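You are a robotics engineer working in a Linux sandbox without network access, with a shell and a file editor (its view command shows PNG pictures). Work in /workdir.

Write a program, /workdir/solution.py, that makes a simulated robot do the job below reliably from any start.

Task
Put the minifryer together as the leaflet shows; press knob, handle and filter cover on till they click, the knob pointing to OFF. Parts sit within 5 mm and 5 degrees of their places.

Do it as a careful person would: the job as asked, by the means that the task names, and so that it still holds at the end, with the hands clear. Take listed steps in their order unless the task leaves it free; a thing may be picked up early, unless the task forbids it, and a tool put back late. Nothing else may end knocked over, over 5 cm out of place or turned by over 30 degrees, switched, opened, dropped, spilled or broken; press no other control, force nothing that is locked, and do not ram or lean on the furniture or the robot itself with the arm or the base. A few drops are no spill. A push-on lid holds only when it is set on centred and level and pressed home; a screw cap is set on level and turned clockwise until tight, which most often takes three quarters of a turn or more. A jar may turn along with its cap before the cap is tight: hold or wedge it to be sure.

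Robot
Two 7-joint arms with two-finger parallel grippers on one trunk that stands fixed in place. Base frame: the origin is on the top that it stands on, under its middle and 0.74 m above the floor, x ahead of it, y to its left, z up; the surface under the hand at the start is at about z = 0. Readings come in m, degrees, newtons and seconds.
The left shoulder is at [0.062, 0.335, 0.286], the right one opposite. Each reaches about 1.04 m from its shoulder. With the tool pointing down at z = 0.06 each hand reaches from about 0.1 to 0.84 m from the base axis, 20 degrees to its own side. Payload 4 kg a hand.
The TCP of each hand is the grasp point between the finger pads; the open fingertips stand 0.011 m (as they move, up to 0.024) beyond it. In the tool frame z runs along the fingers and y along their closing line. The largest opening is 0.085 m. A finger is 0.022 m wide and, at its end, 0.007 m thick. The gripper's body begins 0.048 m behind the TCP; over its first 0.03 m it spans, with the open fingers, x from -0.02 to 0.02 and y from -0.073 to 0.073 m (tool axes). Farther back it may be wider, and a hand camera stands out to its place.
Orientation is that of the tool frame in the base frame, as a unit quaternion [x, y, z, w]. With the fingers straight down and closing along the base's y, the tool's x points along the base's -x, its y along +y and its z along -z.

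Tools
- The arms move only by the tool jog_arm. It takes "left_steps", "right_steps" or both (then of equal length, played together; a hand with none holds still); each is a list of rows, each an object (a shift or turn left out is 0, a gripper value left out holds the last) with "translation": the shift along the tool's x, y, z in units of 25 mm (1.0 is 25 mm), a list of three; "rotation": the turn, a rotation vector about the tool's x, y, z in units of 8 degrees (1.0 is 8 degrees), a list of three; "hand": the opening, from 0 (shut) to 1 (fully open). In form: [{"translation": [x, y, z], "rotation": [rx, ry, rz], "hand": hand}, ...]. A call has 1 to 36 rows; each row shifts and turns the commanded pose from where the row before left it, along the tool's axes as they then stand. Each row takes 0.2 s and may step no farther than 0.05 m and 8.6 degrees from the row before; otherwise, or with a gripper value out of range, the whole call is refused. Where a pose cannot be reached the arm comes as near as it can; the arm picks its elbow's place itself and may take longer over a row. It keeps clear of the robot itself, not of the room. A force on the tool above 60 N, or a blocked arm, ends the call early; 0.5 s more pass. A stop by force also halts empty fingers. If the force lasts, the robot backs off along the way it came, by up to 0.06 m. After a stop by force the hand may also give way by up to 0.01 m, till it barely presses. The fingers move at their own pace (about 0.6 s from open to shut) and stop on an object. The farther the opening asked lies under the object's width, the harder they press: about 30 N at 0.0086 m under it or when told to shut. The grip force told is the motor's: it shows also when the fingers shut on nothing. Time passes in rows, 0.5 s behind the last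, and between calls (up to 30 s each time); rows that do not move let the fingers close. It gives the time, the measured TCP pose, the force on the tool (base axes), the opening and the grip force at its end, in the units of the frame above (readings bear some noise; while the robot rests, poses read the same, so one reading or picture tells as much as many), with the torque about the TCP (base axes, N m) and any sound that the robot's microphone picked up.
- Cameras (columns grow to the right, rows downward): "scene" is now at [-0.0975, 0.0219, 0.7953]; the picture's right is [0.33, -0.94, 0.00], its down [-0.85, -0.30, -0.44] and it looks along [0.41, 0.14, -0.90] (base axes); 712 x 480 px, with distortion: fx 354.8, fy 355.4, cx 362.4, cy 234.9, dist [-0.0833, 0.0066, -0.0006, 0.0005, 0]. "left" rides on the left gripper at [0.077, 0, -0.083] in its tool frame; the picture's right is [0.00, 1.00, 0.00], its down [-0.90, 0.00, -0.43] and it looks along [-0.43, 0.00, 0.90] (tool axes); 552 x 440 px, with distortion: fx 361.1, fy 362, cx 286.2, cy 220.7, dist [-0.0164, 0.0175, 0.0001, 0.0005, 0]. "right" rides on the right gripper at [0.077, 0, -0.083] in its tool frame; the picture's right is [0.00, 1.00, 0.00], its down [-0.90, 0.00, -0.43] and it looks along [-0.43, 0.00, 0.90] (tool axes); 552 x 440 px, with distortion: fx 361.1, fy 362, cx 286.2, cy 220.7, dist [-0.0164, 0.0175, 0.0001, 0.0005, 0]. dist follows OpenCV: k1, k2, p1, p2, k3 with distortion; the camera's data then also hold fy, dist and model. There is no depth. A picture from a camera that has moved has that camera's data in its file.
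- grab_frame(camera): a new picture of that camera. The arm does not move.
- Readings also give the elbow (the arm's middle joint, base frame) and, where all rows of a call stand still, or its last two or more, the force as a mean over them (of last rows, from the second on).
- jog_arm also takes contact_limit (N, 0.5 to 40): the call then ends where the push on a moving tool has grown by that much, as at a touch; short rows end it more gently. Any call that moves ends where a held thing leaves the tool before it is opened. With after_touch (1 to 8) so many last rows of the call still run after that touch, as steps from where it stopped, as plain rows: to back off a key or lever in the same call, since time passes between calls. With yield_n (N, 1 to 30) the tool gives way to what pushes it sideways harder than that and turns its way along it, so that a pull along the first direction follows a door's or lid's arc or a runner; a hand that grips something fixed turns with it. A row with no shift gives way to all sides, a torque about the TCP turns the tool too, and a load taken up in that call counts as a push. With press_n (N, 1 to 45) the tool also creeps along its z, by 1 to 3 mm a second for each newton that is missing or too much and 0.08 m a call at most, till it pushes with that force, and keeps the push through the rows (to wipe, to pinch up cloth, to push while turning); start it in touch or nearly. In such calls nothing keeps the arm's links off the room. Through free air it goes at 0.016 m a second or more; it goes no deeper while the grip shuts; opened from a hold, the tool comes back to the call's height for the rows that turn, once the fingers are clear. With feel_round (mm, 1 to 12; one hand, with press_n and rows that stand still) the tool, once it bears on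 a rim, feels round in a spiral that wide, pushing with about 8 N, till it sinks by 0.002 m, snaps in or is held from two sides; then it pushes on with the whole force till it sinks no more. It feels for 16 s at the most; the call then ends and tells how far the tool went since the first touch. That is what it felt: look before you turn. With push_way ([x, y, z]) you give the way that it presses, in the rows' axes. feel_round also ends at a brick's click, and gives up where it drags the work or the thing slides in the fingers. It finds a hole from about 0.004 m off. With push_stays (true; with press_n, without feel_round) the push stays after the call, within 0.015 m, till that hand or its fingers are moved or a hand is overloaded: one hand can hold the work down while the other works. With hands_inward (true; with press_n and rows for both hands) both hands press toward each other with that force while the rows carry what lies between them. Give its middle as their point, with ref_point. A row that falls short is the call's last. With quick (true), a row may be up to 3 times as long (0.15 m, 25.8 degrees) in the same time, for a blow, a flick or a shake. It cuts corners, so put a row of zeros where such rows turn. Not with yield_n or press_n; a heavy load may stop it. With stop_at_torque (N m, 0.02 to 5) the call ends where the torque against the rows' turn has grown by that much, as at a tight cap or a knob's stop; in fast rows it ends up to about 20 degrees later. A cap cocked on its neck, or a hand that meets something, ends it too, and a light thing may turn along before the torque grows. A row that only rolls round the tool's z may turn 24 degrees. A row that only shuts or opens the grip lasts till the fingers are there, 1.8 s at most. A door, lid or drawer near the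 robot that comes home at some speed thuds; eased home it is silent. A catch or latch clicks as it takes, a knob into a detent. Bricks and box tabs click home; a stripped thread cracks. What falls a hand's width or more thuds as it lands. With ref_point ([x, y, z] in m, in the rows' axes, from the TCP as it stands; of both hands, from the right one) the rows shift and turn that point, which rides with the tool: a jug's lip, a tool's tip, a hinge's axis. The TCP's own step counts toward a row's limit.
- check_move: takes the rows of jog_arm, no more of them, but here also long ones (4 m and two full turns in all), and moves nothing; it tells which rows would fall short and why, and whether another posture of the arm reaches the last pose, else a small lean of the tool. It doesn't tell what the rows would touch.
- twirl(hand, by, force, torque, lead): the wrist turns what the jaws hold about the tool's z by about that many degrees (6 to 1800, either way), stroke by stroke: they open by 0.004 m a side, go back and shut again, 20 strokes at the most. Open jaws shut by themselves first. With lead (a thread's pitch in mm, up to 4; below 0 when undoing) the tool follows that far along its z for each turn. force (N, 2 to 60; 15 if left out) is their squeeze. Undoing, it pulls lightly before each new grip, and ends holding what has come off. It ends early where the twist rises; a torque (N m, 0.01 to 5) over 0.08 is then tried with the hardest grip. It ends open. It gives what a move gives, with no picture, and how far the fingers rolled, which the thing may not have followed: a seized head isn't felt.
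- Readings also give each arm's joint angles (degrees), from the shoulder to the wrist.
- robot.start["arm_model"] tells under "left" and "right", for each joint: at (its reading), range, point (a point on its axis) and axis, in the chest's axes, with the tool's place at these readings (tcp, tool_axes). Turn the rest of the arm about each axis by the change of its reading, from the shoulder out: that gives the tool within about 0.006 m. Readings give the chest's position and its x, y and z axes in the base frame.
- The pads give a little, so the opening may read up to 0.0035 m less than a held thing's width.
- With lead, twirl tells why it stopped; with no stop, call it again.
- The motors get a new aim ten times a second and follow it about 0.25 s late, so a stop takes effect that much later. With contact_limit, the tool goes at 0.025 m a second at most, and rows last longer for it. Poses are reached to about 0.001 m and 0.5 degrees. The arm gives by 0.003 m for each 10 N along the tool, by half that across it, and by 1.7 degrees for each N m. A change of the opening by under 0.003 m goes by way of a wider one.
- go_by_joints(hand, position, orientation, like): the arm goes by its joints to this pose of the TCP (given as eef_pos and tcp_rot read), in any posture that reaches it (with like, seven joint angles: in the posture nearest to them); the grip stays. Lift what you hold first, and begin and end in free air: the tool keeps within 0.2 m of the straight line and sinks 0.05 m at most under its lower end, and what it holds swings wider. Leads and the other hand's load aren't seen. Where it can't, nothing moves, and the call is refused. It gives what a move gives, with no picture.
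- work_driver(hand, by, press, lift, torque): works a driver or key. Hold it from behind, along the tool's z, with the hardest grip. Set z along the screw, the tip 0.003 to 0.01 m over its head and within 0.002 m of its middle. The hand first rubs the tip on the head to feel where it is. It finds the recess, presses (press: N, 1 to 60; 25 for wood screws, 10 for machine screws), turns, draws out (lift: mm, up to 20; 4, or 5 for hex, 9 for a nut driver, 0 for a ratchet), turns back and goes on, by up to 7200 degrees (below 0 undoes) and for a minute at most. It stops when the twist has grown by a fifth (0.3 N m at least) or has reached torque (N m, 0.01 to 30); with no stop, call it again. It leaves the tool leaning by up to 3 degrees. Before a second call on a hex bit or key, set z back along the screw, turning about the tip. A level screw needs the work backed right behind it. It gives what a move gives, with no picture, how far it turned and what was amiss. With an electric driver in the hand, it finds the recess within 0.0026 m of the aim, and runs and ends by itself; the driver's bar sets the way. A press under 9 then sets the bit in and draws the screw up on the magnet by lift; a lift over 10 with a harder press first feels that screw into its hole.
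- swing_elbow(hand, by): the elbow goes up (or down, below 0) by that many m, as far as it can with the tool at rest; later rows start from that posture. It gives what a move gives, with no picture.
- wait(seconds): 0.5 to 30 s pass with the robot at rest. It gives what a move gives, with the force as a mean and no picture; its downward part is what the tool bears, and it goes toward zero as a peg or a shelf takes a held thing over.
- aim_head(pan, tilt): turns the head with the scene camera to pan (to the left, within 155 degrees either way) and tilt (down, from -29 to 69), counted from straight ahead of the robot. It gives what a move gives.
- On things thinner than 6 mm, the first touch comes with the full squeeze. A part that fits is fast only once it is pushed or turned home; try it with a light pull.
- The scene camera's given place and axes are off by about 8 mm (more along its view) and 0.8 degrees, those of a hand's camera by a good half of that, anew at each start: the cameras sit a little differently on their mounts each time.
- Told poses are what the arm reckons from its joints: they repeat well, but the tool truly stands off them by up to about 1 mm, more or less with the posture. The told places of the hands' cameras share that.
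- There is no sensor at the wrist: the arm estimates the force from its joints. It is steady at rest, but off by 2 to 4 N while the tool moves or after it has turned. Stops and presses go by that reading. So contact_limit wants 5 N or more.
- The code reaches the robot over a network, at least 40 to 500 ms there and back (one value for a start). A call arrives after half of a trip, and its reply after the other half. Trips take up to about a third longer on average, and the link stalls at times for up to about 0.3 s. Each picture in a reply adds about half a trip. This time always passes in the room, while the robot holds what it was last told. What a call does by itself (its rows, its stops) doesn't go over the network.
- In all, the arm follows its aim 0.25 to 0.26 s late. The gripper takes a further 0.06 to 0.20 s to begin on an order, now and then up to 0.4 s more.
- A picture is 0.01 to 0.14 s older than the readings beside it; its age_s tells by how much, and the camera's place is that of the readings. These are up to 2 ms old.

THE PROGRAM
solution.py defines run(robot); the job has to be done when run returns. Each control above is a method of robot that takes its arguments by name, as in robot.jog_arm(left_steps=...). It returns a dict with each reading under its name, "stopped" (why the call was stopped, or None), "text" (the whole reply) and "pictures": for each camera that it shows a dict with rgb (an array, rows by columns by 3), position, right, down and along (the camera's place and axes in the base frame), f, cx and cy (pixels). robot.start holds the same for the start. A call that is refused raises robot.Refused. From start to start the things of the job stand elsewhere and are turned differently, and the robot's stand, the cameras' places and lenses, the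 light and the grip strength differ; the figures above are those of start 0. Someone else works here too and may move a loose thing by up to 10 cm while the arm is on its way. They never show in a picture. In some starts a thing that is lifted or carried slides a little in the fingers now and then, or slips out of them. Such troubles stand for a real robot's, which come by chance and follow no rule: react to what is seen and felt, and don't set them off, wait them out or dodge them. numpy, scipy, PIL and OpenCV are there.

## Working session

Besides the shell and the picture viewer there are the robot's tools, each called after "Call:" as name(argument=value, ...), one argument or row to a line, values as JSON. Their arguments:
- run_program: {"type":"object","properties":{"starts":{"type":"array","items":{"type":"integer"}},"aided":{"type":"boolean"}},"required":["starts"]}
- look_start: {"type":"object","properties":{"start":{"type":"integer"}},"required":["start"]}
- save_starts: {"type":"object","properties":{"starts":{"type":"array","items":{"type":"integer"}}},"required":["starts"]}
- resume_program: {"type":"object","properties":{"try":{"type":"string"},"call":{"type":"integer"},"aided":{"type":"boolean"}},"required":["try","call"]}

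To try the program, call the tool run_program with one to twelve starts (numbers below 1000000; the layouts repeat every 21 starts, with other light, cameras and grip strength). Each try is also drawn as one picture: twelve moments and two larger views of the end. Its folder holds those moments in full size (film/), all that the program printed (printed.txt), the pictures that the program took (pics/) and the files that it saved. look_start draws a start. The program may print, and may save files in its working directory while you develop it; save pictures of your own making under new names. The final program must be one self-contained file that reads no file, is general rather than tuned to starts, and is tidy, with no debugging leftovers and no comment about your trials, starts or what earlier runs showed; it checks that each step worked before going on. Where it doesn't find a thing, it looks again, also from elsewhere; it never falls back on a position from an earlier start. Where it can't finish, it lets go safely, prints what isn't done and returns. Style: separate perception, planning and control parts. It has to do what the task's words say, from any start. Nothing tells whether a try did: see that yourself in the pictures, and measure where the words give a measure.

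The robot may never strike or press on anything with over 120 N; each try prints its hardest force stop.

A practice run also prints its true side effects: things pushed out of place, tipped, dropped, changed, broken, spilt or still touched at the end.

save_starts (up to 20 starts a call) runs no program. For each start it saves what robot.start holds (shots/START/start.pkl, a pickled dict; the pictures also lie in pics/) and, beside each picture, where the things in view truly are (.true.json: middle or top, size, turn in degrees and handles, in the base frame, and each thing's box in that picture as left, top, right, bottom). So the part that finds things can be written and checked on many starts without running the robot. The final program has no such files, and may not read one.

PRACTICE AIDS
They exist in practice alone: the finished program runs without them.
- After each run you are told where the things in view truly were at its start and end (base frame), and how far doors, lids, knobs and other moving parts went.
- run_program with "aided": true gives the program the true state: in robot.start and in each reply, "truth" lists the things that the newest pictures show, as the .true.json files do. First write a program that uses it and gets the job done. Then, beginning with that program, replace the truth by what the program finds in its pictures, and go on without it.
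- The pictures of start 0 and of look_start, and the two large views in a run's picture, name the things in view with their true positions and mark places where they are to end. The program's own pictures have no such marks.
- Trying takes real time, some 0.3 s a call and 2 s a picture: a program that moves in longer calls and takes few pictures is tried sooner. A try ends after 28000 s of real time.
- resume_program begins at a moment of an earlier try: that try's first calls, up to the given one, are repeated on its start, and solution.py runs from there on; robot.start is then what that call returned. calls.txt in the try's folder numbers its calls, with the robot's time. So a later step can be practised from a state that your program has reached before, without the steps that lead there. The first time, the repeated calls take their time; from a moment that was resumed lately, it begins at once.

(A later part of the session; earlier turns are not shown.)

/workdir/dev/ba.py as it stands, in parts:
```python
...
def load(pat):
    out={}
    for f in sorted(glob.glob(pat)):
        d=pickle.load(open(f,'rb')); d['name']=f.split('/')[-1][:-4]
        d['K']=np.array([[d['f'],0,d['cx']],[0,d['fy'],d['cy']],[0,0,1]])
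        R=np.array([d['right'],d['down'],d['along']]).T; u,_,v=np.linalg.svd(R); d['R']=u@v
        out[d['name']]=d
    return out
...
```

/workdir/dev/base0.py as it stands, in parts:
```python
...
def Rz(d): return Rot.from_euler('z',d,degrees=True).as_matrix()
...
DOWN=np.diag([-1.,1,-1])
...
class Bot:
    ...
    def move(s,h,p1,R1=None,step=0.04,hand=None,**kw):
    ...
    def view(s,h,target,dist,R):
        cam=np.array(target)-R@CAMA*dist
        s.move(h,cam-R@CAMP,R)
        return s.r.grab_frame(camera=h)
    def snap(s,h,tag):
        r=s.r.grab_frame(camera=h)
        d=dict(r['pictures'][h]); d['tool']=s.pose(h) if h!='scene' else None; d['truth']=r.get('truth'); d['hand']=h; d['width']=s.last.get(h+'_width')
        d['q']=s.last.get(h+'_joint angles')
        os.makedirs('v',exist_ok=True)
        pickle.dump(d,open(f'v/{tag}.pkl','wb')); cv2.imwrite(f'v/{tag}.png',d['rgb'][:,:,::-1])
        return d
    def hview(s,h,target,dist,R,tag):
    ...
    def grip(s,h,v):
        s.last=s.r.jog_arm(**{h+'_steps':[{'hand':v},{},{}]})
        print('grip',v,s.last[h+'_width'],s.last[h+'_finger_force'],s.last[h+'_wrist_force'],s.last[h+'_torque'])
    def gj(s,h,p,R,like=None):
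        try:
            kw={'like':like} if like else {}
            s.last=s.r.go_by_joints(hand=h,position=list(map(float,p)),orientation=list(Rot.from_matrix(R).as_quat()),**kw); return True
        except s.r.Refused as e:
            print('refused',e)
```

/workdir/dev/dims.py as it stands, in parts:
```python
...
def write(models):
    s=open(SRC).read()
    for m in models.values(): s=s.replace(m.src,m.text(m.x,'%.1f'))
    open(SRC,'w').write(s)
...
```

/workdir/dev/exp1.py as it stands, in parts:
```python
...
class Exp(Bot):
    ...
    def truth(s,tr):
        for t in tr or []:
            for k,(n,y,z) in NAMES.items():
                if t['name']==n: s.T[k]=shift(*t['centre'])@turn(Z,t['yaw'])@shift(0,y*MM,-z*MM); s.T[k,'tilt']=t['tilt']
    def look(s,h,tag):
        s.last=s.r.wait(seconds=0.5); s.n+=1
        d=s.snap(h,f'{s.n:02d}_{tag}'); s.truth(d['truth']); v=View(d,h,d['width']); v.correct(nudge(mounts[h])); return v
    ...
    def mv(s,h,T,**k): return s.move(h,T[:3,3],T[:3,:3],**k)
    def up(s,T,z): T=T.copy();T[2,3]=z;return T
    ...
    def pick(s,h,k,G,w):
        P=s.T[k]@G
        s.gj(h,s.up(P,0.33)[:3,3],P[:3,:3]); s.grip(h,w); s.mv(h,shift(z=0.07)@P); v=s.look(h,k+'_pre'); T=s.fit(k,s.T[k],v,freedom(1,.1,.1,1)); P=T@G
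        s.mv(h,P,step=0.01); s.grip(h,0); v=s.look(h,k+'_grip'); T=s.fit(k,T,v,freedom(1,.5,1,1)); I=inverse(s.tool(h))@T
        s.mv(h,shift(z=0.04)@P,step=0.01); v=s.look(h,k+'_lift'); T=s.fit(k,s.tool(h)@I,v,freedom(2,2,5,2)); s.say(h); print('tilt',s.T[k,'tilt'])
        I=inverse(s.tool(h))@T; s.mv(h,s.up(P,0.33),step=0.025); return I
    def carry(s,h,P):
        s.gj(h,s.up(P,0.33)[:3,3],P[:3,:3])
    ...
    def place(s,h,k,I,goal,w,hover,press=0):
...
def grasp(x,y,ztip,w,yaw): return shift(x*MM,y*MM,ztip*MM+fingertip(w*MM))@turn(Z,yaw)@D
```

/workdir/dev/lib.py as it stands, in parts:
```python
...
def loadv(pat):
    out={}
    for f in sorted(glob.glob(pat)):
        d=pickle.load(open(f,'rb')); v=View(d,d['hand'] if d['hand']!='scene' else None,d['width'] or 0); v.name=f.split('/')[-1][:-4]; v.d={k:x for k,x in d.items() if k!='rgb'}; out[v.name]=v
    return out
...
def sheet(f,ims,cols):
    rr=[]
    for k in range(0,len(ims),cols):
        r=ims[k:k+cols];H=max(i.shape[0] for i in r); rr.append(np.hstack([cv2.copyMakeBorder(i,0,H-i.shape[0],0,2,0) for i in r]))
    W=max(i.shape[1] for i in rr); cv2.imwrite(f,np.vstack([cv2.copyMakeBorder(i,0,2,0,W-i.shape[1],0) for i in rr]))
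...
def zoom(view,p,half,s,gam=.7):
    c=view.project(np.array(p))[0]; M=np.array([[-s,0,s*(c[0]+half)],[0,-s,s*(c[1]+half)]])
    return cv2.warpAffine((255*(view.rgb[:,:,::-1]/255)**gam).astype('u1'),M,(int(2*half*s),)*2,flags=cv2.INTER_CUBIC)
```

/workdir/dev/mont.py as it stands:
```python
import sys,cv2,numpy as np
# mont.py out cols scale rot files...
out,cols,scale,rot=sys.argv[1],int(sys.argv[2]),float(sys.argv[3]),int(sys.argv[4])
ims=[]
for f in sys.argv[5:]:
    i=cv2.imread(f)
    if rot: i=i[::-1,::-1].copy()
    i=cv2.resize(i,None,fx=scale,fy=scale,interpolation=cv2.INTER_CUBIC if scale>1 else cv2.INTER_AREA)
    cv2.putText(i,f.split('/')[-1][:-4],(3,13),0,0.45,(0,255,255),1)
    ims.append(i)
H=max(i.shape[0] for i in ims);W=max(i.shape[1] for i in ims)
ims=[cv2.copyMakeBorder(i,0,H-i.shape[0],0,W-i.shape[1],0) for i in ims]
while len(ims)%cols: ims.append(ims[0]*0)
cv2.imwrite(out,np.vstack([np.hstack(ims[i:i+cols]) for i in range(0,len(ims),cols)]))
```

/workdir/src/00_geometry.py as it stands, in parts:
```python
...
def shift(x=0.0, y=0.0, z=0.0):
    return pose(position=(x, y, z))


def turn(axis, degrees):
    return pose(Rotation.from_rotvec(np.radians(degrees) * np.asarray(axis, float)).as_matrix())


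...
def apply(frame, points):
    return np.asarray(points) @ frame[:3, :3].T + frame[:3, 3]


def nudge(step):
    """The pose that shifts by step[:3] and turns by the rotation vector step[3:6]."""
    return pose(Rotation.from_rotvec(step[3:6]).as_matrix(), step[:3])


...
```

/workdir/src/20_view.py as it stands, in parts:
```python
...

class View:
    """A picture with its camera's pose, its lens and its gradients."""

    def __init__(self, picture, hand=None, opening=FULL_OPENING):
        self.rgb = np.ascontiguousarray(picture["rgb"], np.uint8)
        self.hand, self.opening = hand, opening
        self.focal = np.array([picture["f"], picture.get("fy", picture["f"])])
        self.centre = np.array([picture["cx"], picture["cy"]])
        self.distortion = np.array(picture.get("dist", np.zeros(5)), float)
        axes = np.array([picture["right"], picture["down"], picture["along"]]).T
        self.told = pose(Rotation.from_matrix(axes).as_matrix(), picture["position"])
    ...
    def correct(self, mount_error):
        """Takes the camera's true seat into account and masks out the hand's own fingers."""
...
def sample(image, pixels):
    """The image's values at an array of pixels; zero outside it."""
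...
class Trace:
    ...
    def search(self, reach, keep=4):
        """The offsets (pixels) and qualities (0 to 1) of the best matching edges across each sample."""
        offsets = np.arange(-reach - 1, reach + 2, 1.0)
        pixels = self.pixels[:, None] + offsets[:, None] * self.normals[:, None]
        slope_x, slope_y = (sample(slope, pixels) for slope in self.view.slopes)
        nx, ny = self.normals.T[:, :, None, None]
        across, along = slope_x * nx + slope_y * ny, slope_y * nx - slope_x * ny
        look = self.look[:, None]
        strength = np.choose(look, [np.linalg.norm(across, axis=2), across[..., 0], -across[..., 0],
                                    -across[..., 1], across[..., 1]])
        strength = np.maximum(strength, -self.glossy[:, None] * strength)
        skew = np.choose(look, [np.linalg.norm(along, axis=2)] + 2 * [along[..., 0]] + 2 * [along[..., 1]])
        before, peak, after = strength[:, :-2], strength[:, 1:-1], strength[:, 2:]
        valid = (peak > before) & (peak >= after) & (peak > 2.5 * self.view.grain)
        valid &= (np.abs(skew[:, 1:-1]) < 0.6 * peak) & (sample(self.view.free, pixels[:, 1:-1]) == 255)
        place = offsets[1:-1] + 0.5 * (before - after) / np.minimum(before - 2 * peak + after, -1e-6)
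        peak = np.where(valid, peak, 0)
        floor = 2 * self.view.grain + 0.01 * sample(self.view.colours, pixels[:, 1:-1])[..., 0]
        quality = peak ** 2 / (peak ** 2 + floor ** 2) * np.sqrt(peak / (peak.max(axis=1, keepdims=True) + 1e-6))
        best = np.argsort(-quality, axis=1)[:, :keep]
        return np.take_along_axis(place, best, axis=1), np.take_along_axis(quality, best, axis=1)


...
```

```bash
cd /workdir && grep -n go_by runs/010_start7/calls.txt; cat > solution.py <<'E'
import sys; sys.path.insert(0,'/workdir/dev')
from exp1 import *
import json
def run(robot):
    b=Exp(robot); b.truth(json.load(open('/workdir/shots/7/pics/000_scene.true.json'))['things']); b.truth(robot.grab_frame(camera='scene')['truth']); H=b.T['housing']
    b.move('right',[0.35,-0.45,0.4]); h='left'
    T0=b.T['basket']
    for y,z in ((-90,81),(-66,81),(-60,78),(-74,72)):
        G=grasp(0,y,z,22,-90)
        I=b.pick('left','basket',G,0.6); print('GRIP',y,z)
        b.look(h,'hold'); print(b.T['basket','tilt'])
        b.carry(h,H@G); b.look(h,'hold'); print(b.T['basket','tilt'])
        b.carry(h,T0@G); b.look(h,'hold'); print(b.T['basket','tilt'])
        b.mv(h,T0@G,step=0.01); b.grip(h,.6); b.mv(h,b.up(T0@G,.33)); b.look(h,'back')
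    I=b.pick('left','basket',grasp(0,-74,81,22,-90),0.6)
    T=b.place('left','basket',I,b.T['housing']@shift(0,-.005,.035),0.5,0.10)
    b.gj('left',[0.35,0.62,0.4],DOWN)
    I=b.pick('right','handle',grasp(0,-3,3,26,-90),0.6)
    T=b.place('right','handle',I,T@shift(0,-.1082,.091),0.5,0.045,20)
E
```

```text
2:2 7.1 s go_by_joints
15:15 26.8 s go_by_joints
35:35 58.1 s go_by_joints
60:60 122.9 s go_by_joints
```

Call:
resume_program(
  try="008_start7",
  call=92,
  aided=true,
)

```text
start 7: the program ran to its end; ended at 443 s after 166 calls; force stops 0; side effects: none; picture: runs/011_start7/film.png
truly, at the start (base frame, m): minifryer housing middle [0.392, 0.118, 0.062], turned -95.0 degrees; oil pan middle [0.239, 0.54, 0.058], turned 109.0 degrees; control head middle [0.489, -0.317, 0.085], turned 12.0 degrees; small fry basket middle [0.447, 0.386, 0.06], turned -176.0 degrees; minifryer lid middle [0.435, -0.101, 0.034], turned -90.0 degrees; grease filter middle [0.29, -0.041, 0.013], turned 164.0 degrees; heat knob middle [0.355, -0.331, 0.019], turned 97.0 degrees; basket handle middle [0.202, 0.34, 0.017], turned 168.0 degrees; filter cover middle [0.159, 0.043, 0.007], turned 163.0 degrees; minifryer leaflet middle [0.65, 0.145, 0.133], turned -90.0 degrees; blue prep board middle [0.365, -0.171, 0.004], turned -90.0 degrees; white prep board middle [0.35, 0.41, 0.004], turned -86.0 degrees
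truly, at the end (base frame, m): minifryer housing middle [0.392, 0.118, 0.062], turned -95.0 degrees; oil pan middle [0.388, 0.119, 0.071], turned 85.0 degrees; control head middle [0.425, 0.114, 0.105], turned -95.0 degrees; small fry basket middle [0.353, 0.123, 0.086], turned -95.0 degrees; minifryer lid middle [0.435, -0.101, 0.034], turned -90.0 degrees; grease filter middle [0.29, -0.041, 0.013], turned 164.0 degrees; heat knob middle [0.5, 0.108, 0.187], turned -96.0 degrees; basket handle middle [0.181, 0.212, 0.009], turned -134.0 degrees; filter cover middle [0.159, 0.043, 0.007], turned 163.0 degrees; white prep board middle [0.35, 0.41, 0.004], turned -86.0 degrees; minifryer leaflet middle [0.65, 0.145, 0.133], turned -90.0 degrees
0.3096 0.1255 0.1344] err [ 0.5  0.3 10.9]
    {'t': 366.2, 'left_eef_pos': [0.3101, 0.1258, 0.1453], 'left_wrist_force': [0.0, 0.5, -0.4], 'left_torque': [-0.08, 0.1, 0.04], 'left_width': 0.0221, 'left_finger_force': 22.8}
REL basket housing [-0.8 -4.2 39. ] 0.0 1
depth 0.0048444253785480534
grip 0.5 0.0428 0.2 [0.2, 0.6, -1.5] [-0.11, -0.06, -0.04]
    {'t': 369.5, 'left_eef_pos': [0.3101, 0.1258, 0.1453], 'left_wrist_force': [0.2, 0.6, -1.5], 'left_mean force': [0.25, 0.59, -1.32], 'left_torque': [-0.11, -0.06, -0.04], 'left_width': 0.0428, 'left_finger_force': 0.2}
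REL basket housing [-1.6 -6.3 35. ] 0.0 0
fit basket 0.67 276 [0.1 0.5 0. ] [ 0.1 -0.   0.4]
refused it found no way there; nothing moved
grip 0.6 0.0512 0.1 [0.2, -1.3, -0.9] [0.4, 0.04, -0.25]
fit handle 0.72 112 [ 0.1 -1.1 -0.1] [ 0.1  0.  -0.2]
grip 0 0.026 22.6 [-3.1, -4.3, -2.4] [0.29, -0.77, 0.32]
fit handle 0.71 56 [-0.2 -1.  -1.1] [ 0.9  0.4 -0.1]
fit handle 0.84 58 [ 0.5 -1.1 -0.9] [-0.5 -0.1  0. ]
    {'t': 402.9, 'right_eef_pos': [0.1958, 0.3084, 0.075], 'right_wrist_force': [-2.8, -4.9, -4.4], 'right_mean force': [-2.58, -4.94, -4.33], 'right_torque': [0.47, -0.85, 0.19], 'right_width': 0.026, 'right_finger_force': 22.9}
tilt 1
right move [0.1952 0.3084 0.33  ] err [ -0.2  -0.3 -22.3]
fit handle 0.81 57 [-1.1  0.5 -0.5] [-0.2  0.3 -0.1]
STOP stopped in row 10 (right hand): the force on the tool changed by as mu
right move [0.2724 0.1286 0.1492] err [ 0.3  0.4 16. ]
    {'t': 428.2, 'right_eef_pos': [0.2727, 0.129, 0.1652], 'right_wrist_force': [0.8, -1.1, 1.5], 'right_torque': [0.15, 0.03, 0.16], 'right_width': 0.026, 'right_finger_force': 22.8}
REL handle housing [  -0.3 -111.6  139. ] 1.0 1
depth 0.00999845893466908
    {'t': 432.1, 'right_eef_pos': [0.2729, 0.1289, 0.1647], 'right_wrist_force': [-0.8, -5.9, 20.6], 'right_mean force': [-0.54, -5.14, 17.61], 'right_torque': [0.09, 0.01, 0.15], 'right_width': 0.026, 'right_finger_force': 22.5}
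REL handle housing [  -1.4 -110.7  139. ] 1.0 1
depth 0.009209264433979708
grip 0.5 0.0424 0.0 [1.0, -0.7, -0.3] [0.19, 0.12, 0.09]
    {'t': 435.9, 'right_eef_pos': [0.2731, 0.1294, 0.1646], 'right_wrist_force': [1.0, -0.7, -0.3], 'right_mean force': [0.85, -0.86, 0.07], 'right_torque': [0.19, 0.12, 0.09], 'right_width': 0.0424, 'right_finger_force': 0.0, 'heard': 'thud, thud'}
right move [0.2731 0.1294 0.2346] err [ -0.1  -0.5 -10.8]
REL handle housing [ -52.3 -185.5   -0. ] -39.0 180
fit handle 0.49 92 [ 0.  -1.2 -0.3] [ 0.2 -0.2  1.6]
```

```bash
cd /workdir && cat runs/011_start7/printed.txt | cut -c1-200 | head -56 | grep -v "^ \|^grip"
```

```text
fit basket 0.74 230 [-0.2  0.5 -0. ] [ 0.1 -0.   0. ]
fit basket 0.17 169 [ 0.1 -0.9  0.1] [ 1.5 -0.7  1.3]
fit basket 0.2 170 [-1.1  1.  -1. ] [ 3.6 -0.7  1.5]
tilt 0
GRIP -90 81
0
0
0
fit basket 0.72 273 [-0.4  0.2 -0. ] [ 0.  -0.  -0.1]
fit basket 0.6 209 [-0.8 -1.3 -0.6] [ 0.   0.2 -0.2]
fit basket 0.61 208 [-1.  -2.6 -1.3] [-0.7 -0.5  0.6]
tilt 1
GRIP -66 81
4
4
4
fit basket 0.72 279 [ 0.1  0.7 -0. ] [ 0.  -0.   0.3]
fit basket 0.55 191 [-0.3 -1.8 -0.3] [ 0.2 -0.3  0.9]
fit basket 0.6 191 [ 0.3 -2.  -2.8] [-1.5 -0.1 -0.3]
tilt 3
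GRIP -60 78
5
6
6
fit basket 0.73 265 [-0.4  0.8 -0. ] [ 0.  -0.  -0.2]
fit basket 0.56 186 [-0.3 -0.8 -0.3] [ 0.4  0.2 -0.1]
fit basket 0.58 181 [ 0.2 -3.1 -3. ] [-2.4 -0.4  0.2]
tilt 3
GRIP -74 72
8
10
10
fit basket 0.75 273 [ 0.6  0.1 -0. ] [ 0. -0. -0.]
fit basket 0.57 210 [-0.2 -0.4 -0.3] [ 0.1  0.2 -0.1]
fit basket 0.6 209 [ 0.  -0.3 -0.2] [ 0.  -0.1  0. ]
tilt 0
fit basket 0.63 209 [ 0.9 -0.4 -0.1] [-0.5 -0.3 -0.2]
```

```bash
cd /workdir && tail -2 runs/011_start7/calls.txt
cat > solution.py <<'E'
import sys; sys.path.insert(0,'/workdir/dev')
from exp1 import *
def run(robot):
    b=Exp(robot)
    b.move('right',[0.35,-0.45,0.4])
    for a in (180,230,130,80):
        b.hview('left',[0.181,0.212,0.009],0.2,Rz(a)@DOWN,f'hunder_{a}')
    for a in (0,60,120,180,240,300):
        b.hview('left',[0.36,0.12,0.12],0.27,Rz(a)@DOWN,f'asm_{a}')
    for a in (0,90,180,270):
        b.hview('left',[0.275,0.128,0.13],0.17,Rz(a)@DOWN,f'stud_{a}')
E
```

```text
256 442.4 s wait
257 442.6 s grab_frame
```

Call:
resume_program(
  try="011_start7",
  call=258,
  aided=true,
)

```text
refused: call: 1 to 257 in that try
```

```bash
cd /workdir && python dev/mont.py /tmp/a.png 3 1 1 runs/012_start7/v/{hunder_180,hunder_130,stud_0,stud_90,asm_60}.png runs/011_start7/v/*handle_hover.png; cat dev/dims.py
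```

```text
# joint fit of model dimensions (float literals of src/11_parts.py), part poses, camera mounts, per-view errors
import sys; sys.path.insert(0,'/workdir/dev')
from lib import *
import scipy.sparse as sp
SRC='/workdir/src/11_parts.py'
class Model:
    def __init__(s,name):
        s.name=name; s.src=re.search(r'def %s_shape.*?return shape\n'%name,open(SRC).read(),re.S).group(0)
        s.parts=re.split(r'(?<![\w.])(-?\d+\.\d+)',s.src); s.x=np.array([float(v) for v in s.parts[1::2]]); s.x0=s.x.copy()
    def text(s,x,fmt='%.6f'):
        p=list(s.parts); p[1::2]=[fmt%v if not isinstance(v,str) else v for v in x]; return ''.join(p)
    def build(s,x):
        g=dict(globals()); exec(s.text(x),g); return g[s.name+'_shape']()
def solve(models,inst,mounts,sched,prior=2.0,vsig=(0.0004,0.0008)):
    # inst: list of dict(name,T,views,z,sig); views have .key (mount key)
    views={id(v):v for i in inst for v in i['views']}
    for v in views.values():
        if not hasattr(v,'err'): v.err=np.zeros(6)
    col={};n=0
    for k,m in models.items(): col[k]=n;n+=len(m.x)
    for j in range(len(inst)): col['i',j]=n;n+=6
    for k in mounts: col['m',k]=n;n+=6
    for k in views: col['v',k]=n;n+=6
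    for reach,blur,free in sched:
        for v in views.values(): v.correct(nudge(mounts[v.key])@nudge(v.err))
        H=np.zeros((n,n));g=np.zeros(n);stat={}
        sh={k:m.build(m.x) for k,m in models.items()};ds={}
        for k,m in models.items():
            ds[k]=[]
            for j in range(len(m.x)):
                for e in (1e-3,-1e-3):
                    s2=m.build(m.x+e*np.eye(len(m.x))[j])
                    if len(s2.edges['kind'])==len(sh[k].edges['kind']): break
                else: s2=sh[k]
                ds[k].append((s2,e))
        for j,i in enumerate(inst):
            k=i['name']
            for v in i['views']:
                t=Trace(v,sh[k],i['T'],[(sh[o['name']],o['T']) for o in inst if o is not i and o['scene']==i['scene']])
                if len(t.index)<5: continue
                o,w=match(*t.search(reach),np.zeros(len(t.index)),blur)
                eye=apply(inverse(i['T']),v.pose[:3,3])
                Jd=np.array([dot(s2.contours(eye)[0][t.index]-t.points,t.jacobian[:,:3])/e for s2,e in ds[k]]).T
                Jd=np.where(abs(Jd)>100,0,Jd)
                C=inverse(v.pose)@i['T']; pc=apply(C,t.points); push=t.jacobian[:,:3]@C[:3,:3].T; Jc=-np.c_[push,np.cross(pc,push)]
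                J=np.c_[Jd*free,t.jacobian,Jc,Jc]; c=np.r_[col[k]+np.arange(Jd.shape[1]),col['i',j]+np.arange(6),col['m',v.key]+np.arange(6),col['v',id(v)]+np.arange(6)]
                H[np.ix_(c,c)]+=J.T@(J*(w*t.weight)[:,None]);g[c]+=J.T@(w*o*t.weight)
                stat.setdefault(k,[]).append(np.c_[o,w])
        def pri(c,val,sig):
            c=c+np.arange(len(val));H[c,c]+=1/np.square(sig);g[c]-=val/np.square(sig)
        for k,m in models.items(): pri(col[k],m.x-m.x0,prior)
        for j,i in enumerate(inst): pri(col['i',j],step_between(i['T0'],i['T']),i['sig'])
        for k in mounts: pri(col['m',k],mounts[k],np.array([.01]*3+[.02]*3))
        for k,v in views.items(): pri(col['v',k],v.err,np.repeat(vsig,3))
        d=np.linalg.solve(H,g)
        for k,m in models.items(): m.x=m.x+d[col[k]:col[k]+len(m.x)]
        for j,i in enumerate(inst): i['T']=i['T']@nudge(d[col['i',j]:][:6])
        for k in mounts: mounts[k]=mounts[k]+d[col['m',k]:][:6]
        for k,v in views.items(): v.err=v.err+d[col['v',k]:][:6]
    sd=np.sqrt(np.diag(np.linalg.inv(H)))
    for k,m in models.items():
        m.sd=sd[col[k]:col[k]+len(m.x)]
        if k in stat: a=np.concatenate(stat[k]); print(k,len(a),'inl',(a[:,1]>.5).mean().round(2),'rms',np.sqrt((a[:,0]**2*a[:,1]).sum()/a[:,1].sum()).round(2))
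    for k in mounts: print(k,(mounts[k][:3]*1e3).round(2),np.degrees(mounts[k][3:]).round(3))
    e=np.array([v.err for v in views.values()]).std(0); print('view err',(e[:3]*1e3).round(2),np.degrees(e[3:]).round(3))
    for v in views.values(): v.correct(nudge(mounts[v.key])@nudge(v.err))
def write(models):
    s=open(SRC).read()
    for m in models.values(): s=s.replace(m.src,m.text(m.x,'%.1f'))
    open(SRC,'w').write(s)
if __name__=='__main__':
    V={**loadv('/workdir/runs/004_start7/v/*.pkl')}
    for p in ('handle','cover','knob'): V.update(loadv(f'/workdir/runs/005_start7/v/{p}*.pkl'))
    for v in V.values(): v.key=v.hand
    mounts={k:x[:6] for k,x in pickle.load(open('/workdir/runs/004_start7/cal.pkl','rb')).items()}
    POSE={'housing':([.392,.118,0],-95,-4.5),'pan':([.239,.54,.008],109,0),'head':([.489,-.317,.008],12,76.5),'basket':([.447,.386,.008],-176,28.5),'lid':([.435,-.101,.008],-90,0),'filter':([.29,-.041,.008],164,0),'knob':([.355,-.331,.008],97,0),'handle':([.202,.34,.008],168,36.5),'cover':([.159,.043,0],163,0)}
    models={k:Model(k) for k in POSE};inst=[]
    for k,(p,y,o) in POSE.items():
        T=shift(*p)@turn(Z,y)@shift(0,o*MM,0)
        ex={'handle':('pan','housing'),'knob':('head',),'lid':('filter','housing'),'cover':('filter',),'filter':('lid',)}.get(k,())
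        inst.append(dict(name=k,T=T,T0=T,scene=0,views=[v for n,v in V.items() if n.startswith((k,)+ex)],sig=np.array([.001,.001,.0002,.002,.002,.01])))
    X5=loadv('/workdir/runs/005_start7/v/in_*_1.pkl'); X5.update(loadv('/workdir/runs/007_start7/v/1[12]_head*.pkl'))
    for j,(n,k,G) in enumerate((('in_head_1','head',(0,0,.142)),('11_head_lift','head',(0,0,.138)),('12_head_hover','head',(0,0,.138)),('in_lid_1','lid',(0,-.008,.054)),('in_knob_1','knob',(0,0,.034)),('in_cover_1','cover',(0,0,.021)))):
        v=X5[n];v.key=v.hand;T=v.tool@inverse(shift(*G)@turn(Z,180*(k=='lid'))@turn(Y,180)); v.correct(nudge(mounts[v.key])); T=fit_edges(models[k].build(models[k].x),T,[v],freedom(1,1,1,1),schedule=WIDE).frame
        inst.append(dict(name=k,T=T,T0=T,scene=j+1,views=[v],sig=freedom(2,2,1,1)))
    solve(models,inst,mounts,[(8,4,0),(6,3,0),(6,2.5,1),(5,2,1),(4,1.5,1),(4,1.2,1),(3,1,1),(3,.8,1),(3,.8,1)])
    for k,m in models.items(): print(k,' '.join('%.1f>%.1f(%.1f)'%a for a in zip(m.x0,m.x,m.sd)))
    for i in inst:
        s=step_between(i['T0'],i['T']);print(i['name'],(s[:3]*1e3).round(1),np.degrees(s[3:]).round(2))
    sh={k:m.build(m.x) for k,m in models.items()}
    ims={i['name']:[draw(v,[Trace(v,sh[i['name']],i['T'])],size=400) for v in i['views'] if v.name.startswith(i['name'])] for i in inst[:9]}
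    sheet('/tmp/a.png',sum([ims[k][:3]+ims[k][-1:] for k in ('housing','pan','head','basket')],[]),4)
    sheet('/tmp/b.png',sum([ims[k][:3]+ims[k][-1:] for k in ('lid','filter','knob','handle','cover')],[]),4)
    pickle.dump(mounts,open('/workdir/dev/mounts7.pkl','wb'))
    if 'w' in sys.argv: write(models)[ WARN:0@0.032] global loadsave.cpp:275 findDecoder imread_('runs/012_start7/v/hunder_180.png'): can't open/read file: check file path/integrity
Traceback (most recent call last):
  File "/workdir/dev/mont.py", line 7, in <module>
    if rot: i=i[::-1,::-1].copy()
              ~^^^^^^^^^^^
TypeError: 'NoneType' object is not subscriptable
```

View /tmp/a.png

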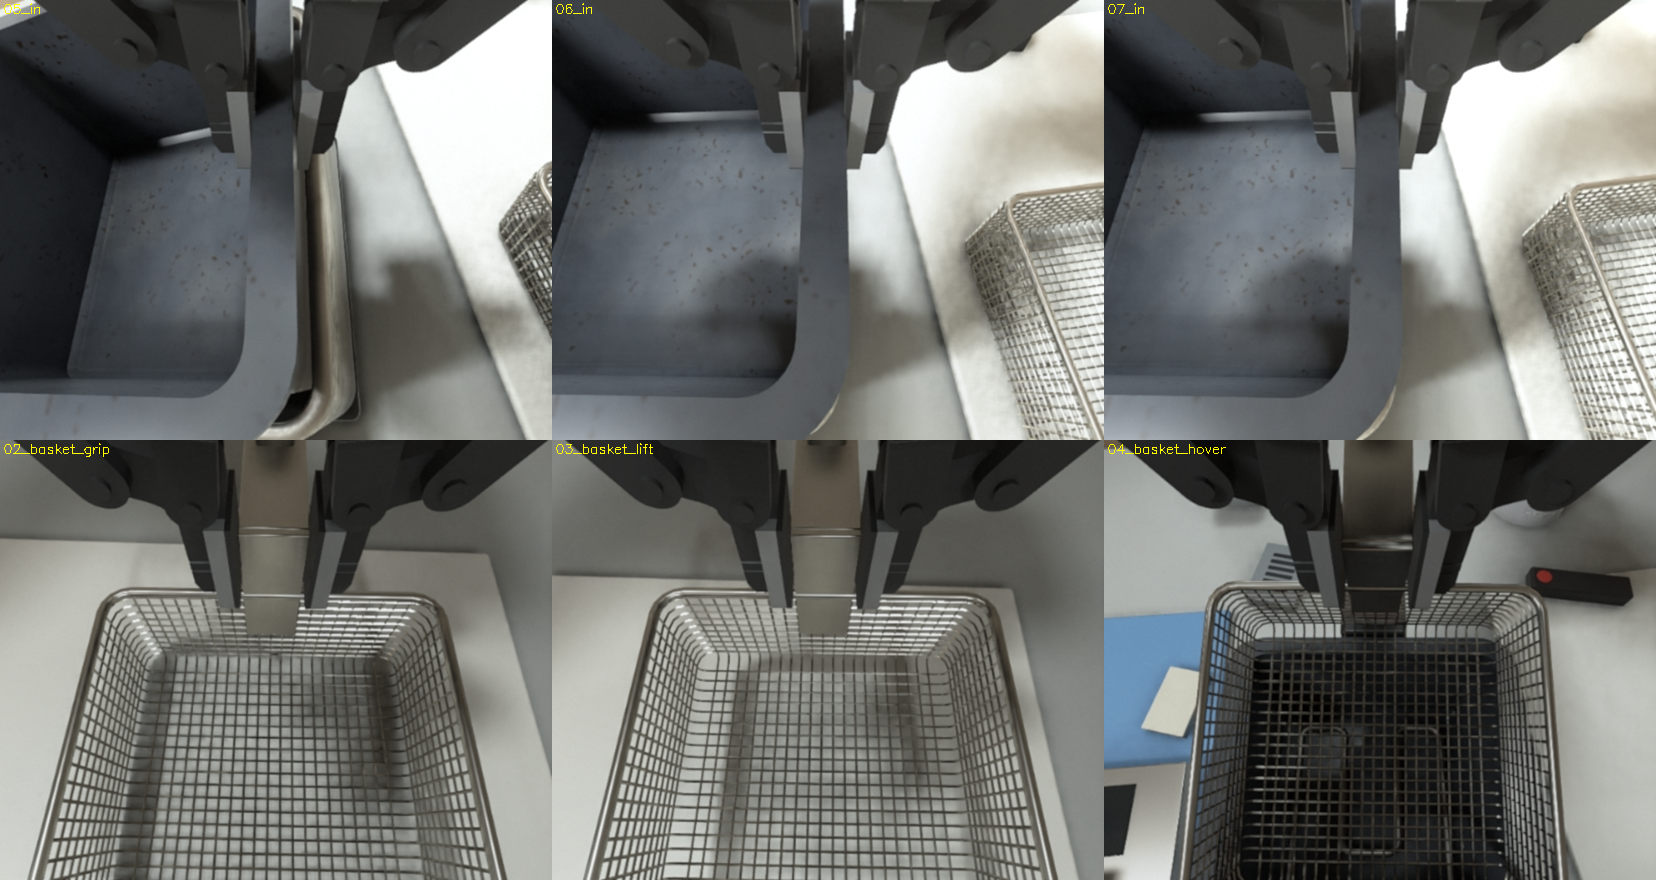

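Call:
resume_program(
  try="011_start7",
  call=257,
  aided=true,
)

```text
start 7: the program ran to its end; ended at 582 s after 70 calls; force stops 0; side effects: none; picture: runs/012_start7/film.png
truly, at the start (base frame, m): minifryer housing middle [0.392, 0.118, 0.062], turned -95.0 degrees; oil pan middle [0.239, 0.54, 0.058], turned 109.0 degrees; control head middle [0.489, -0.317, 0.085], turned 12.0 degrees; small fry basket middle [0.447, 0.386, 0.06], turned -176.0 degrees; minifryer lid middle [0.435, -0.101, 0.034], turned -90.0 degrees; grease filter middle [0.29, -0.041, 0.013], turned 164.0 degrees; heat knob middle [0.355, -0.331, 0.019], turned 97.0 degrees; basket handle middle [0.202, 0.34, 0.017], turned 168.0 degrees; filter cover middle [0.159, 0.043, 0.007], turned 163.0 degrees; minifryer leaflet middle [0.65, 0.145, 0.133], turned -90.0 degrees; blue prep board middle [0.365, -0.171, 0.004], turned -90.0 degrees; white prep board middle [0.35, 0.41, 0.004], turned -86.0 degrees
truly, at the end (base frame, m): minifryer housing middle [0.392, 0.118, 0.062], turned -95.0 degrees; oil pan middle [0.388, 0.119, 0.071], turned 85.0 degrees; control head middle [0.425, 0.114, 0.105], turned -95.0 degrees; small fry basket middle [0.353, 0.123, 0.086], turned -95.0 degrees; minifryer lid middle [0.435, -0.101, 0.034], turned -90.0 degrees; grease filter middle [0.29, -0.041, 0.013], turned 164.0 degrees; heat knob middle [0.5, 0.108, 0.187], turned -96.0 degrees; basket handle middle [0.161, 0.138, 0.009], turned -97.0 degrees; filter cover middle [0.159, 0.043, 0.007], turned 163.0 degrees; white prep board middle [0.35, 0.41, 0.004], turned -86.0 degrees; blue prep board middle [0.365, -0.171, 0.004], turned -90.0 degrees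; minifryer leaflet middle [0.65, 0.145, 0.133], turned -90.0 degrees
left move [0.1903 0.212  0.1064] err [-0.7  0.1 34.4]
left move [0.187  0.2191 0.1064] err [-0.6  0.5 35.8]
left move [0.187  0.2049 0.1064] err [-0.3  0.5 34.9]
left move [0.1794 0.2028 0.1064] err [ 0.6 -0.5 26. ]
```

```bash
cd /workdir && ls runs; python dev/mont.py /tmp/a.png 3 1 1 runs/012_start7/v/{hunder_180,hunder_130,stud_0,stud_90,asm_60}.png runs/011_start7/v/*handle_hover.png
```

```text
003_start4
004_start7
005_start7
006_start7
007_start7
008_start7
009_start7
010_start7
011_start7
012_start7
```

View /tmp/a.png

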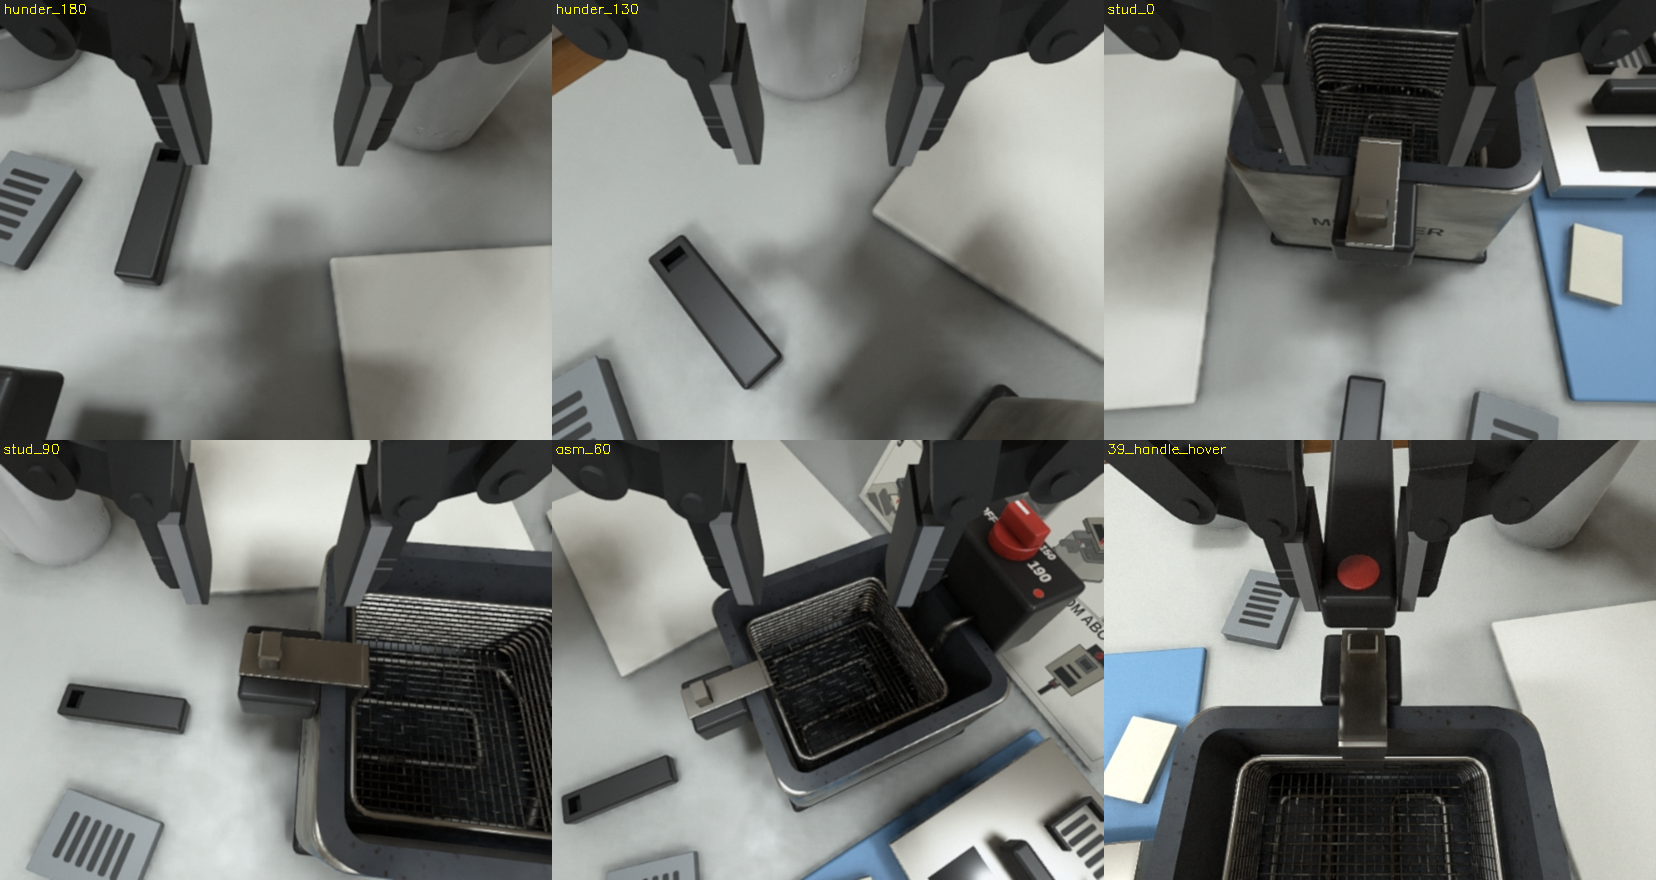

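```bash
cd /workdir && python - <<'E'
s=open('src/20_view.py').read()
s=s.replace("""        place = offsets[1:-1] + 0.5 * (before - after) / np.minimum(before - 2 * peak + after, -1e-6)
""","""        light = sample(self.view.colours, pixels)[..., 0]
        profile = np.log(np.maximum(strength, 0.1))
        bend = np.minimum(np.diff(profile, 2), -0.15)
        profile += GAMMA * np.log(light + 14)
        place = offsets[1:-1] + np.clip(0.5 * (profile[:, :-2] - profile[:, 2:]) / bend, -1.5, 1.5)
""").replace("sample(self.view.colours, pixels[:, 1:-1])[..., 0]\n","light[:, 1:-1]\n")
s=s.replace("\n\nclass View:","GAMMA = float(os.environ.get('G',1.2))\n\n\nclass View:")
open('src/20_view.py','w').write(s)
E
for g in 0 0.6 1.3; do echo == $g; G=$g python dev/dims.py | head -21 | sed 's/([0-9.]*)//g' | cut -c1-260; done
```

```text
== 0
housing 2966 inl 0.82 rms 0.69
pan 1683 inl 0.96 rms 0.24
head 5178 inl 0.87 rms 0.52
basket 2422 inl 0.85 rms 0.63
lid 6990 inl 0.95 rms 0.37
filter 1656 inl 0.96 rms 0.27
knob 958 inl 0.92 rms 0.39
handle 1295 inl 0.96 rms 0.36
cover 1809 inl 0.96 rms 0.3
left [ 1.01 -0.58  4.03] [ 0.456  0.563 -0.69 ]
right [-4.68 -1.54 -4.93] [ 0.197  0.447 -0.201]
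view err [0.25 0.25 0.29] [0.016 0.017 0.016]
housing 81.0>81.3 86.0>86.2 118.0>117.2 15.0>13.0 2.0>1.6 14.0>9.3 86.0>85.7 91.0>89.9 8.0>13.9 5.0>5.9 20.0>19.9 -128.0>-127.5 97.0>97.1 124.0>123.4 4.0>4.1 34.6>34.4 136.4>136.1 20.0>7.9 99.0>99.7 31.0>30.9 92.5>91.1 132.5>134.3
pan 84.0>83.8 89.0>88.8 98.0>98.7 100.0>99.4 22.0>21.9 73.0>72.8 78.0>77.8 11.0>11.1 75.0>73.2 80.0>78.0 2.0>4.9 13.0>13.2
head 72.0>70.8 146.0>145.7 50.0>49.4 23.0>22.6 5.0>4.7 29.0>29.0 18.0>17.8 0.0>-0.6 2.0>1.9 20.0>20.0 -45.5>-45.9 98.5>98.4 3.0>5.2 54.5>53.9 19.6>19.9 -173.0>-172.2 -65.0>-63.8 -86.0>-85.7 3.0>2.3 3.0>2.7 154.0>154.1 40.2>40.5 -11.2>-11.2 0.5>0.6 3.0>2.8 1.2>
basket 63.5>62.9 63.5>63.1 60.0>60.1 11.5>10.8 1.5>0.9 11.0>10.7 -62.8>-62.9 -122.0>-121.7 89.0>88.9 91.0>90.9 2.0>2.0 7.0>6.9 5.0>5.1 -108.2>-108.1 103.0>103.2 1.5>2.2
lid 26.0>25.8 84.0>83.2 89.0>88.1 7.0>6.7 40.0>39.7 8.0>7.8 -8.0>-8.0 52.0>52.1 3.0>4.2 50.0>49.9 -76.0>-75.7 -30.0>-30.0 0.5>0.8 52.0>52.0 33.0>32.8 23.0>22.9 3.0>2.7 12.0>12.0 35.0>35.3 2.4>2.3 4.2>4.2 14.4>14.1 0.2>0.4
filter 28.5>28.3 18.5>18.2 9.0>8.4
knob 16.0>15.9 10.0>10.6 22.0>22.5 1.0>1.6 15.0>14.9 6.0>5.9 1.5>2.5 -14.0>-13.5 -2.0>-1.7 1.2>1.3 0.1>-0.3
handle 17.5>17.7 13.0>12.6 -85.0>-84.5 12.0>11.6 2.0>2.7 0.5>0.7 7.5>7.1
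cover 13.0>12.7 36.0>36.0 26.0>26.0 36.0>36.1 26.0>26.1 3.0>3.3 2.4>2.5 4.2>4.2 14.4>14.4 0.2>0.7
== 0.6
housing 2980 inl 0.82 rms 0.67
pan 1837 inl 0.93 rms 0.28
head 5160 inl 0.87 rms 0.55
basket 2425 inl 0.84 rms 0.63
lid 6974 inl 0.95 rms 0.37
filter 1655 inl 0.96 rms 0.29
knob 1001 inl 0.91 rms 0.37
handle 1250 inl 0.96 rms 0.37
cover 1808 inl 0.96 rms 0.29
left [ 0.95 -0.44  3.83] [ 0.47   0.575 -0.673]
right [-4.64 -1.43 -5.17] [ 0.217  0.437 -0.193]
view err [0.25 0.24 0.3 ] [0.017 0.016 0.014]
housing 81.0>81.2 86.0>86.2 118.0>117.1 15.0>13.4 2.0>1.2 14.0>9.0 86.0>85.7 91.0>90.1 8.0>13.9 5.0>5.2 20.0>20.1 -128.0>-127.9 97.0>96.9 124.0>123.9 4.0>4.7 34.6>34.5 136.4>136.0 20.0>8.0 99.0>100.3 31.0>31.2 92.5>92.3 132.5>135.3
pan 84.0>84.0 89.0>89.0 98.0>99.1 100.0>99.7 22.0>22.1 73.0>72.9 78.0>77.9 11.0>11.3 75.0>71.8 80.0>80.5 2.0>4.3 13.0>14.6
head 72.0>70.9 146.0>145.9 50.0>49.5 23.0>22.7 5.0>4.7 29.0>29.0 18.0>17.8 0.0>-0.6 2.0>1.1 20.0>20.1 -45.5>-45.9 98.5>98.1 3.0>5.3 54.5>53.9 19.6>19.9 -173.0>-172.4 -65.0>-63.9 -86.0>-85.7 3.0>2.3 3.0>2.8 154.0>154.1 40.2>40.4 -11.2>-11.2 0.5>0.5 3.0>2.6 1.2>
basket 63.5>63.0 63.5>63.2 60.0>60.4 11.5>10.8 1.5>0.9 11.0>10.8 -62.8>-62.9 -122.0>-121.8 89.0>89.0 91.0>91.1 2.0>2.1 7.0>6.9 5.0>5.1 -108.2>-108.1 103.0>103.4 1.5>2.0
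lid 26.0>26.0 84.0>83.1 89.0>88.1 7.0>6.7 40.0>39.9 8.0>8.0 -8.0>-8.0 52.0>52.2 3.0>4.3 50.0>50.1 -76.0>-76.0 -30.0>-29.9 0.5>0.6 52.0>52.0 33.0>33.0 23.0>23.0 3.0>3.0 12.0>12.0 35.0>35.5 2.4>2.5 4.2>4.2 14.4>14.2 0.2>0.4
filter 28.5>28.2 18.5>18.2 9.0>8.6
knob 16.0>16.0 10.0>10.5 22.0>22.5 1.0>1.4 15.0>15.0 6.0>6.0 1.5>2.5 -14.0>-13.4 -2.0>-1.9 1.2>1.2 0.1>-0.2
handle 17.5>18.0 13.0>12.7 -85.0>-84.7 12.0>11.7 2.0>2.6 0.5>0.8 7.5>6.9
cover 13.0>13.0 36.0>36.0 26.0>25.9 36.0>36.1 26.0>26.1 3.0>3.2 2.4>2.6 4.2>4.2 14.4>14.4 0.2>0.7
== 1.3
housing 2817 inl 0.83 rms 0.62
pan 1901 inl 0.91 rms 0.32
head 5072 inl 0.86 rms 0.59
basket 2422 inl 0.82 rms 0.62
lid 7043 inl 0.94 rms 0.41
filter 1655 inl 0.95 rms 0.33
knob 995 inl 0.91 rms 0.4
handle 1274 inl 0.96 rms 0.4
cover 1810 inl 0.96 rms 0.31
left [ 0.98 -0.34  3.61] [ 0.472  0.568 -0.687]
right [-4.6  -1.29 -5.47] [ 0.234  0.427 -0.199]
view err [0.24 0.22 0.31] [0.018 0.016 0.016]
housing 81.0>81.3 86.0>86.2 118.0>116.7 15.0>13.7 2.0>0.8 14.0>8.8 86.0>85.2 91.0>90.4 8.0>15.4 5.0>4.1 20.0>20.3 -128.0>-128.2 97.0>96.9 124.0>124.0 4.0>4.6 34.6>34.7 136.4>136.2 20.0>8.5 99.0>100.6 31.0>31.8 92.5>93.1 132.5>136.2
pan 84.0>84.1 89.0>89.2 98.0>99.7 100.0>100.1 22.0>22.3 73.0>73.1 78.0>78.1 11.0>11.4 75.0>74.7 80.0>79.7 2.0>0.3 13.0>16.8
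head 72.0>71.1 146.0>146.2 50.0>49.7 23.0>22.9 5.0>4.8 29.0>29.1 18.0>17.9 0.0>-0.6 2.0>1.1 20.0>20.1 -45.5>-45.9 98.5>97.9 3.0>5.4 54.5>54.0 19.6>19.9 -173.0>-172.6 -65.0>-64.1 -86.0>-85.7 3.0>2.4 3.0>2.8 154.0>154.1 40.2>40.4 -11.2>-11.2 0.5>0.4 3.0>2.4 1.2>
basket 63.5>63.1 63.5>63.2 60.0>60.7 11.5>10.8 1.5>0.8 11.0>10.9 -62.8>-63.1 -122.0>-121.9 89.0>88.9 91.0>91.3 2.0>2.1 7.0>6.9 5.0>5.1 -108.2>-108.1 103.0>103.6 1.5>1.9
lid 26.0>26.3 84.0>83.1 89.0>88.1 7.0>6.7 40.0>40.2 8.0>8.2 -8.0>-8.1 52.0>52.3 3.0>4.4 50.0>50.4 -76.0>-76.3 -30.0>-29.7 0.5>0.5 52.0>51.9 33.0>33.3 23.0>23.3 3.0>3.4 12.0>12.0 35.0>35.8 2.4>2.6 4.2>4.2 14.4>14.3 0.2>0.4
filter 28.5>28.1 18.5>18.1 9.0>8.9
knob 16.0>16.1 10.0>10.6 22.0>22.5 1.0>1.3 15.0>15.1 6.0>6.0 1.5>2.4 -14.0>-13.4 -2.0>-2.1 1.2>1.0 0.1>-0.2
handle 17.5>18.5 13.0>12.9 -85.0>-84.9 12.0>11.9 2.0>2.5 0.5>0.7 7.5>6.7
cover 13.0>13.2 36.0>36.0 26.0>25.9 36.0>36.1 26.0>26.1 3.0>3.0 2.4>2.7 4.2>4.2 14.4>14.5 0.2>0.6
```

```bash
cd /workdir && python - <<'E'
s=open('src/20_view.py').read()
s=s.replace("GAMMA = float(os.environ.get('G',1.2))\n","BLOOM = 0.7  # how much the bright side of a blurred edge spills over the dark one\n")
s=s.replace("GAMMA *","BLOOM *")
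open('src/20_view.py','w').write(s)
E
cat > /tmp/t.py <<'E'
import sys; sys.path.insert(0,'/workdir/dev')
from lib import *
V=loadv('runs/004_start7/v/housing*.pkl'); V.update(loadv('runs/004_start7/v/lid_1[28]*.pkl'));V.update(loadv('runs/004_start7/v/basket_2*.pkl'))
M=pickle.load(open('dev/mounts7.pkl','rb'))
H=shift(.392,.118,0)@turn(Z,-95)@shift(0,-.0045,0)
ims=[]
for n,v in V.items():
    v.correct(nudge(M[v.hand]))
    if n in('housing_000','housing_120','housing_180','housing_240','housing_top','basket_240'): ims.append(zoom(v,apply(H,[0,0,.09]),150,1.8,gam=.5))
sheet('/tmp/a.png',ims,3)
E
python /tmp/t.py
```

```text
(no output)
```

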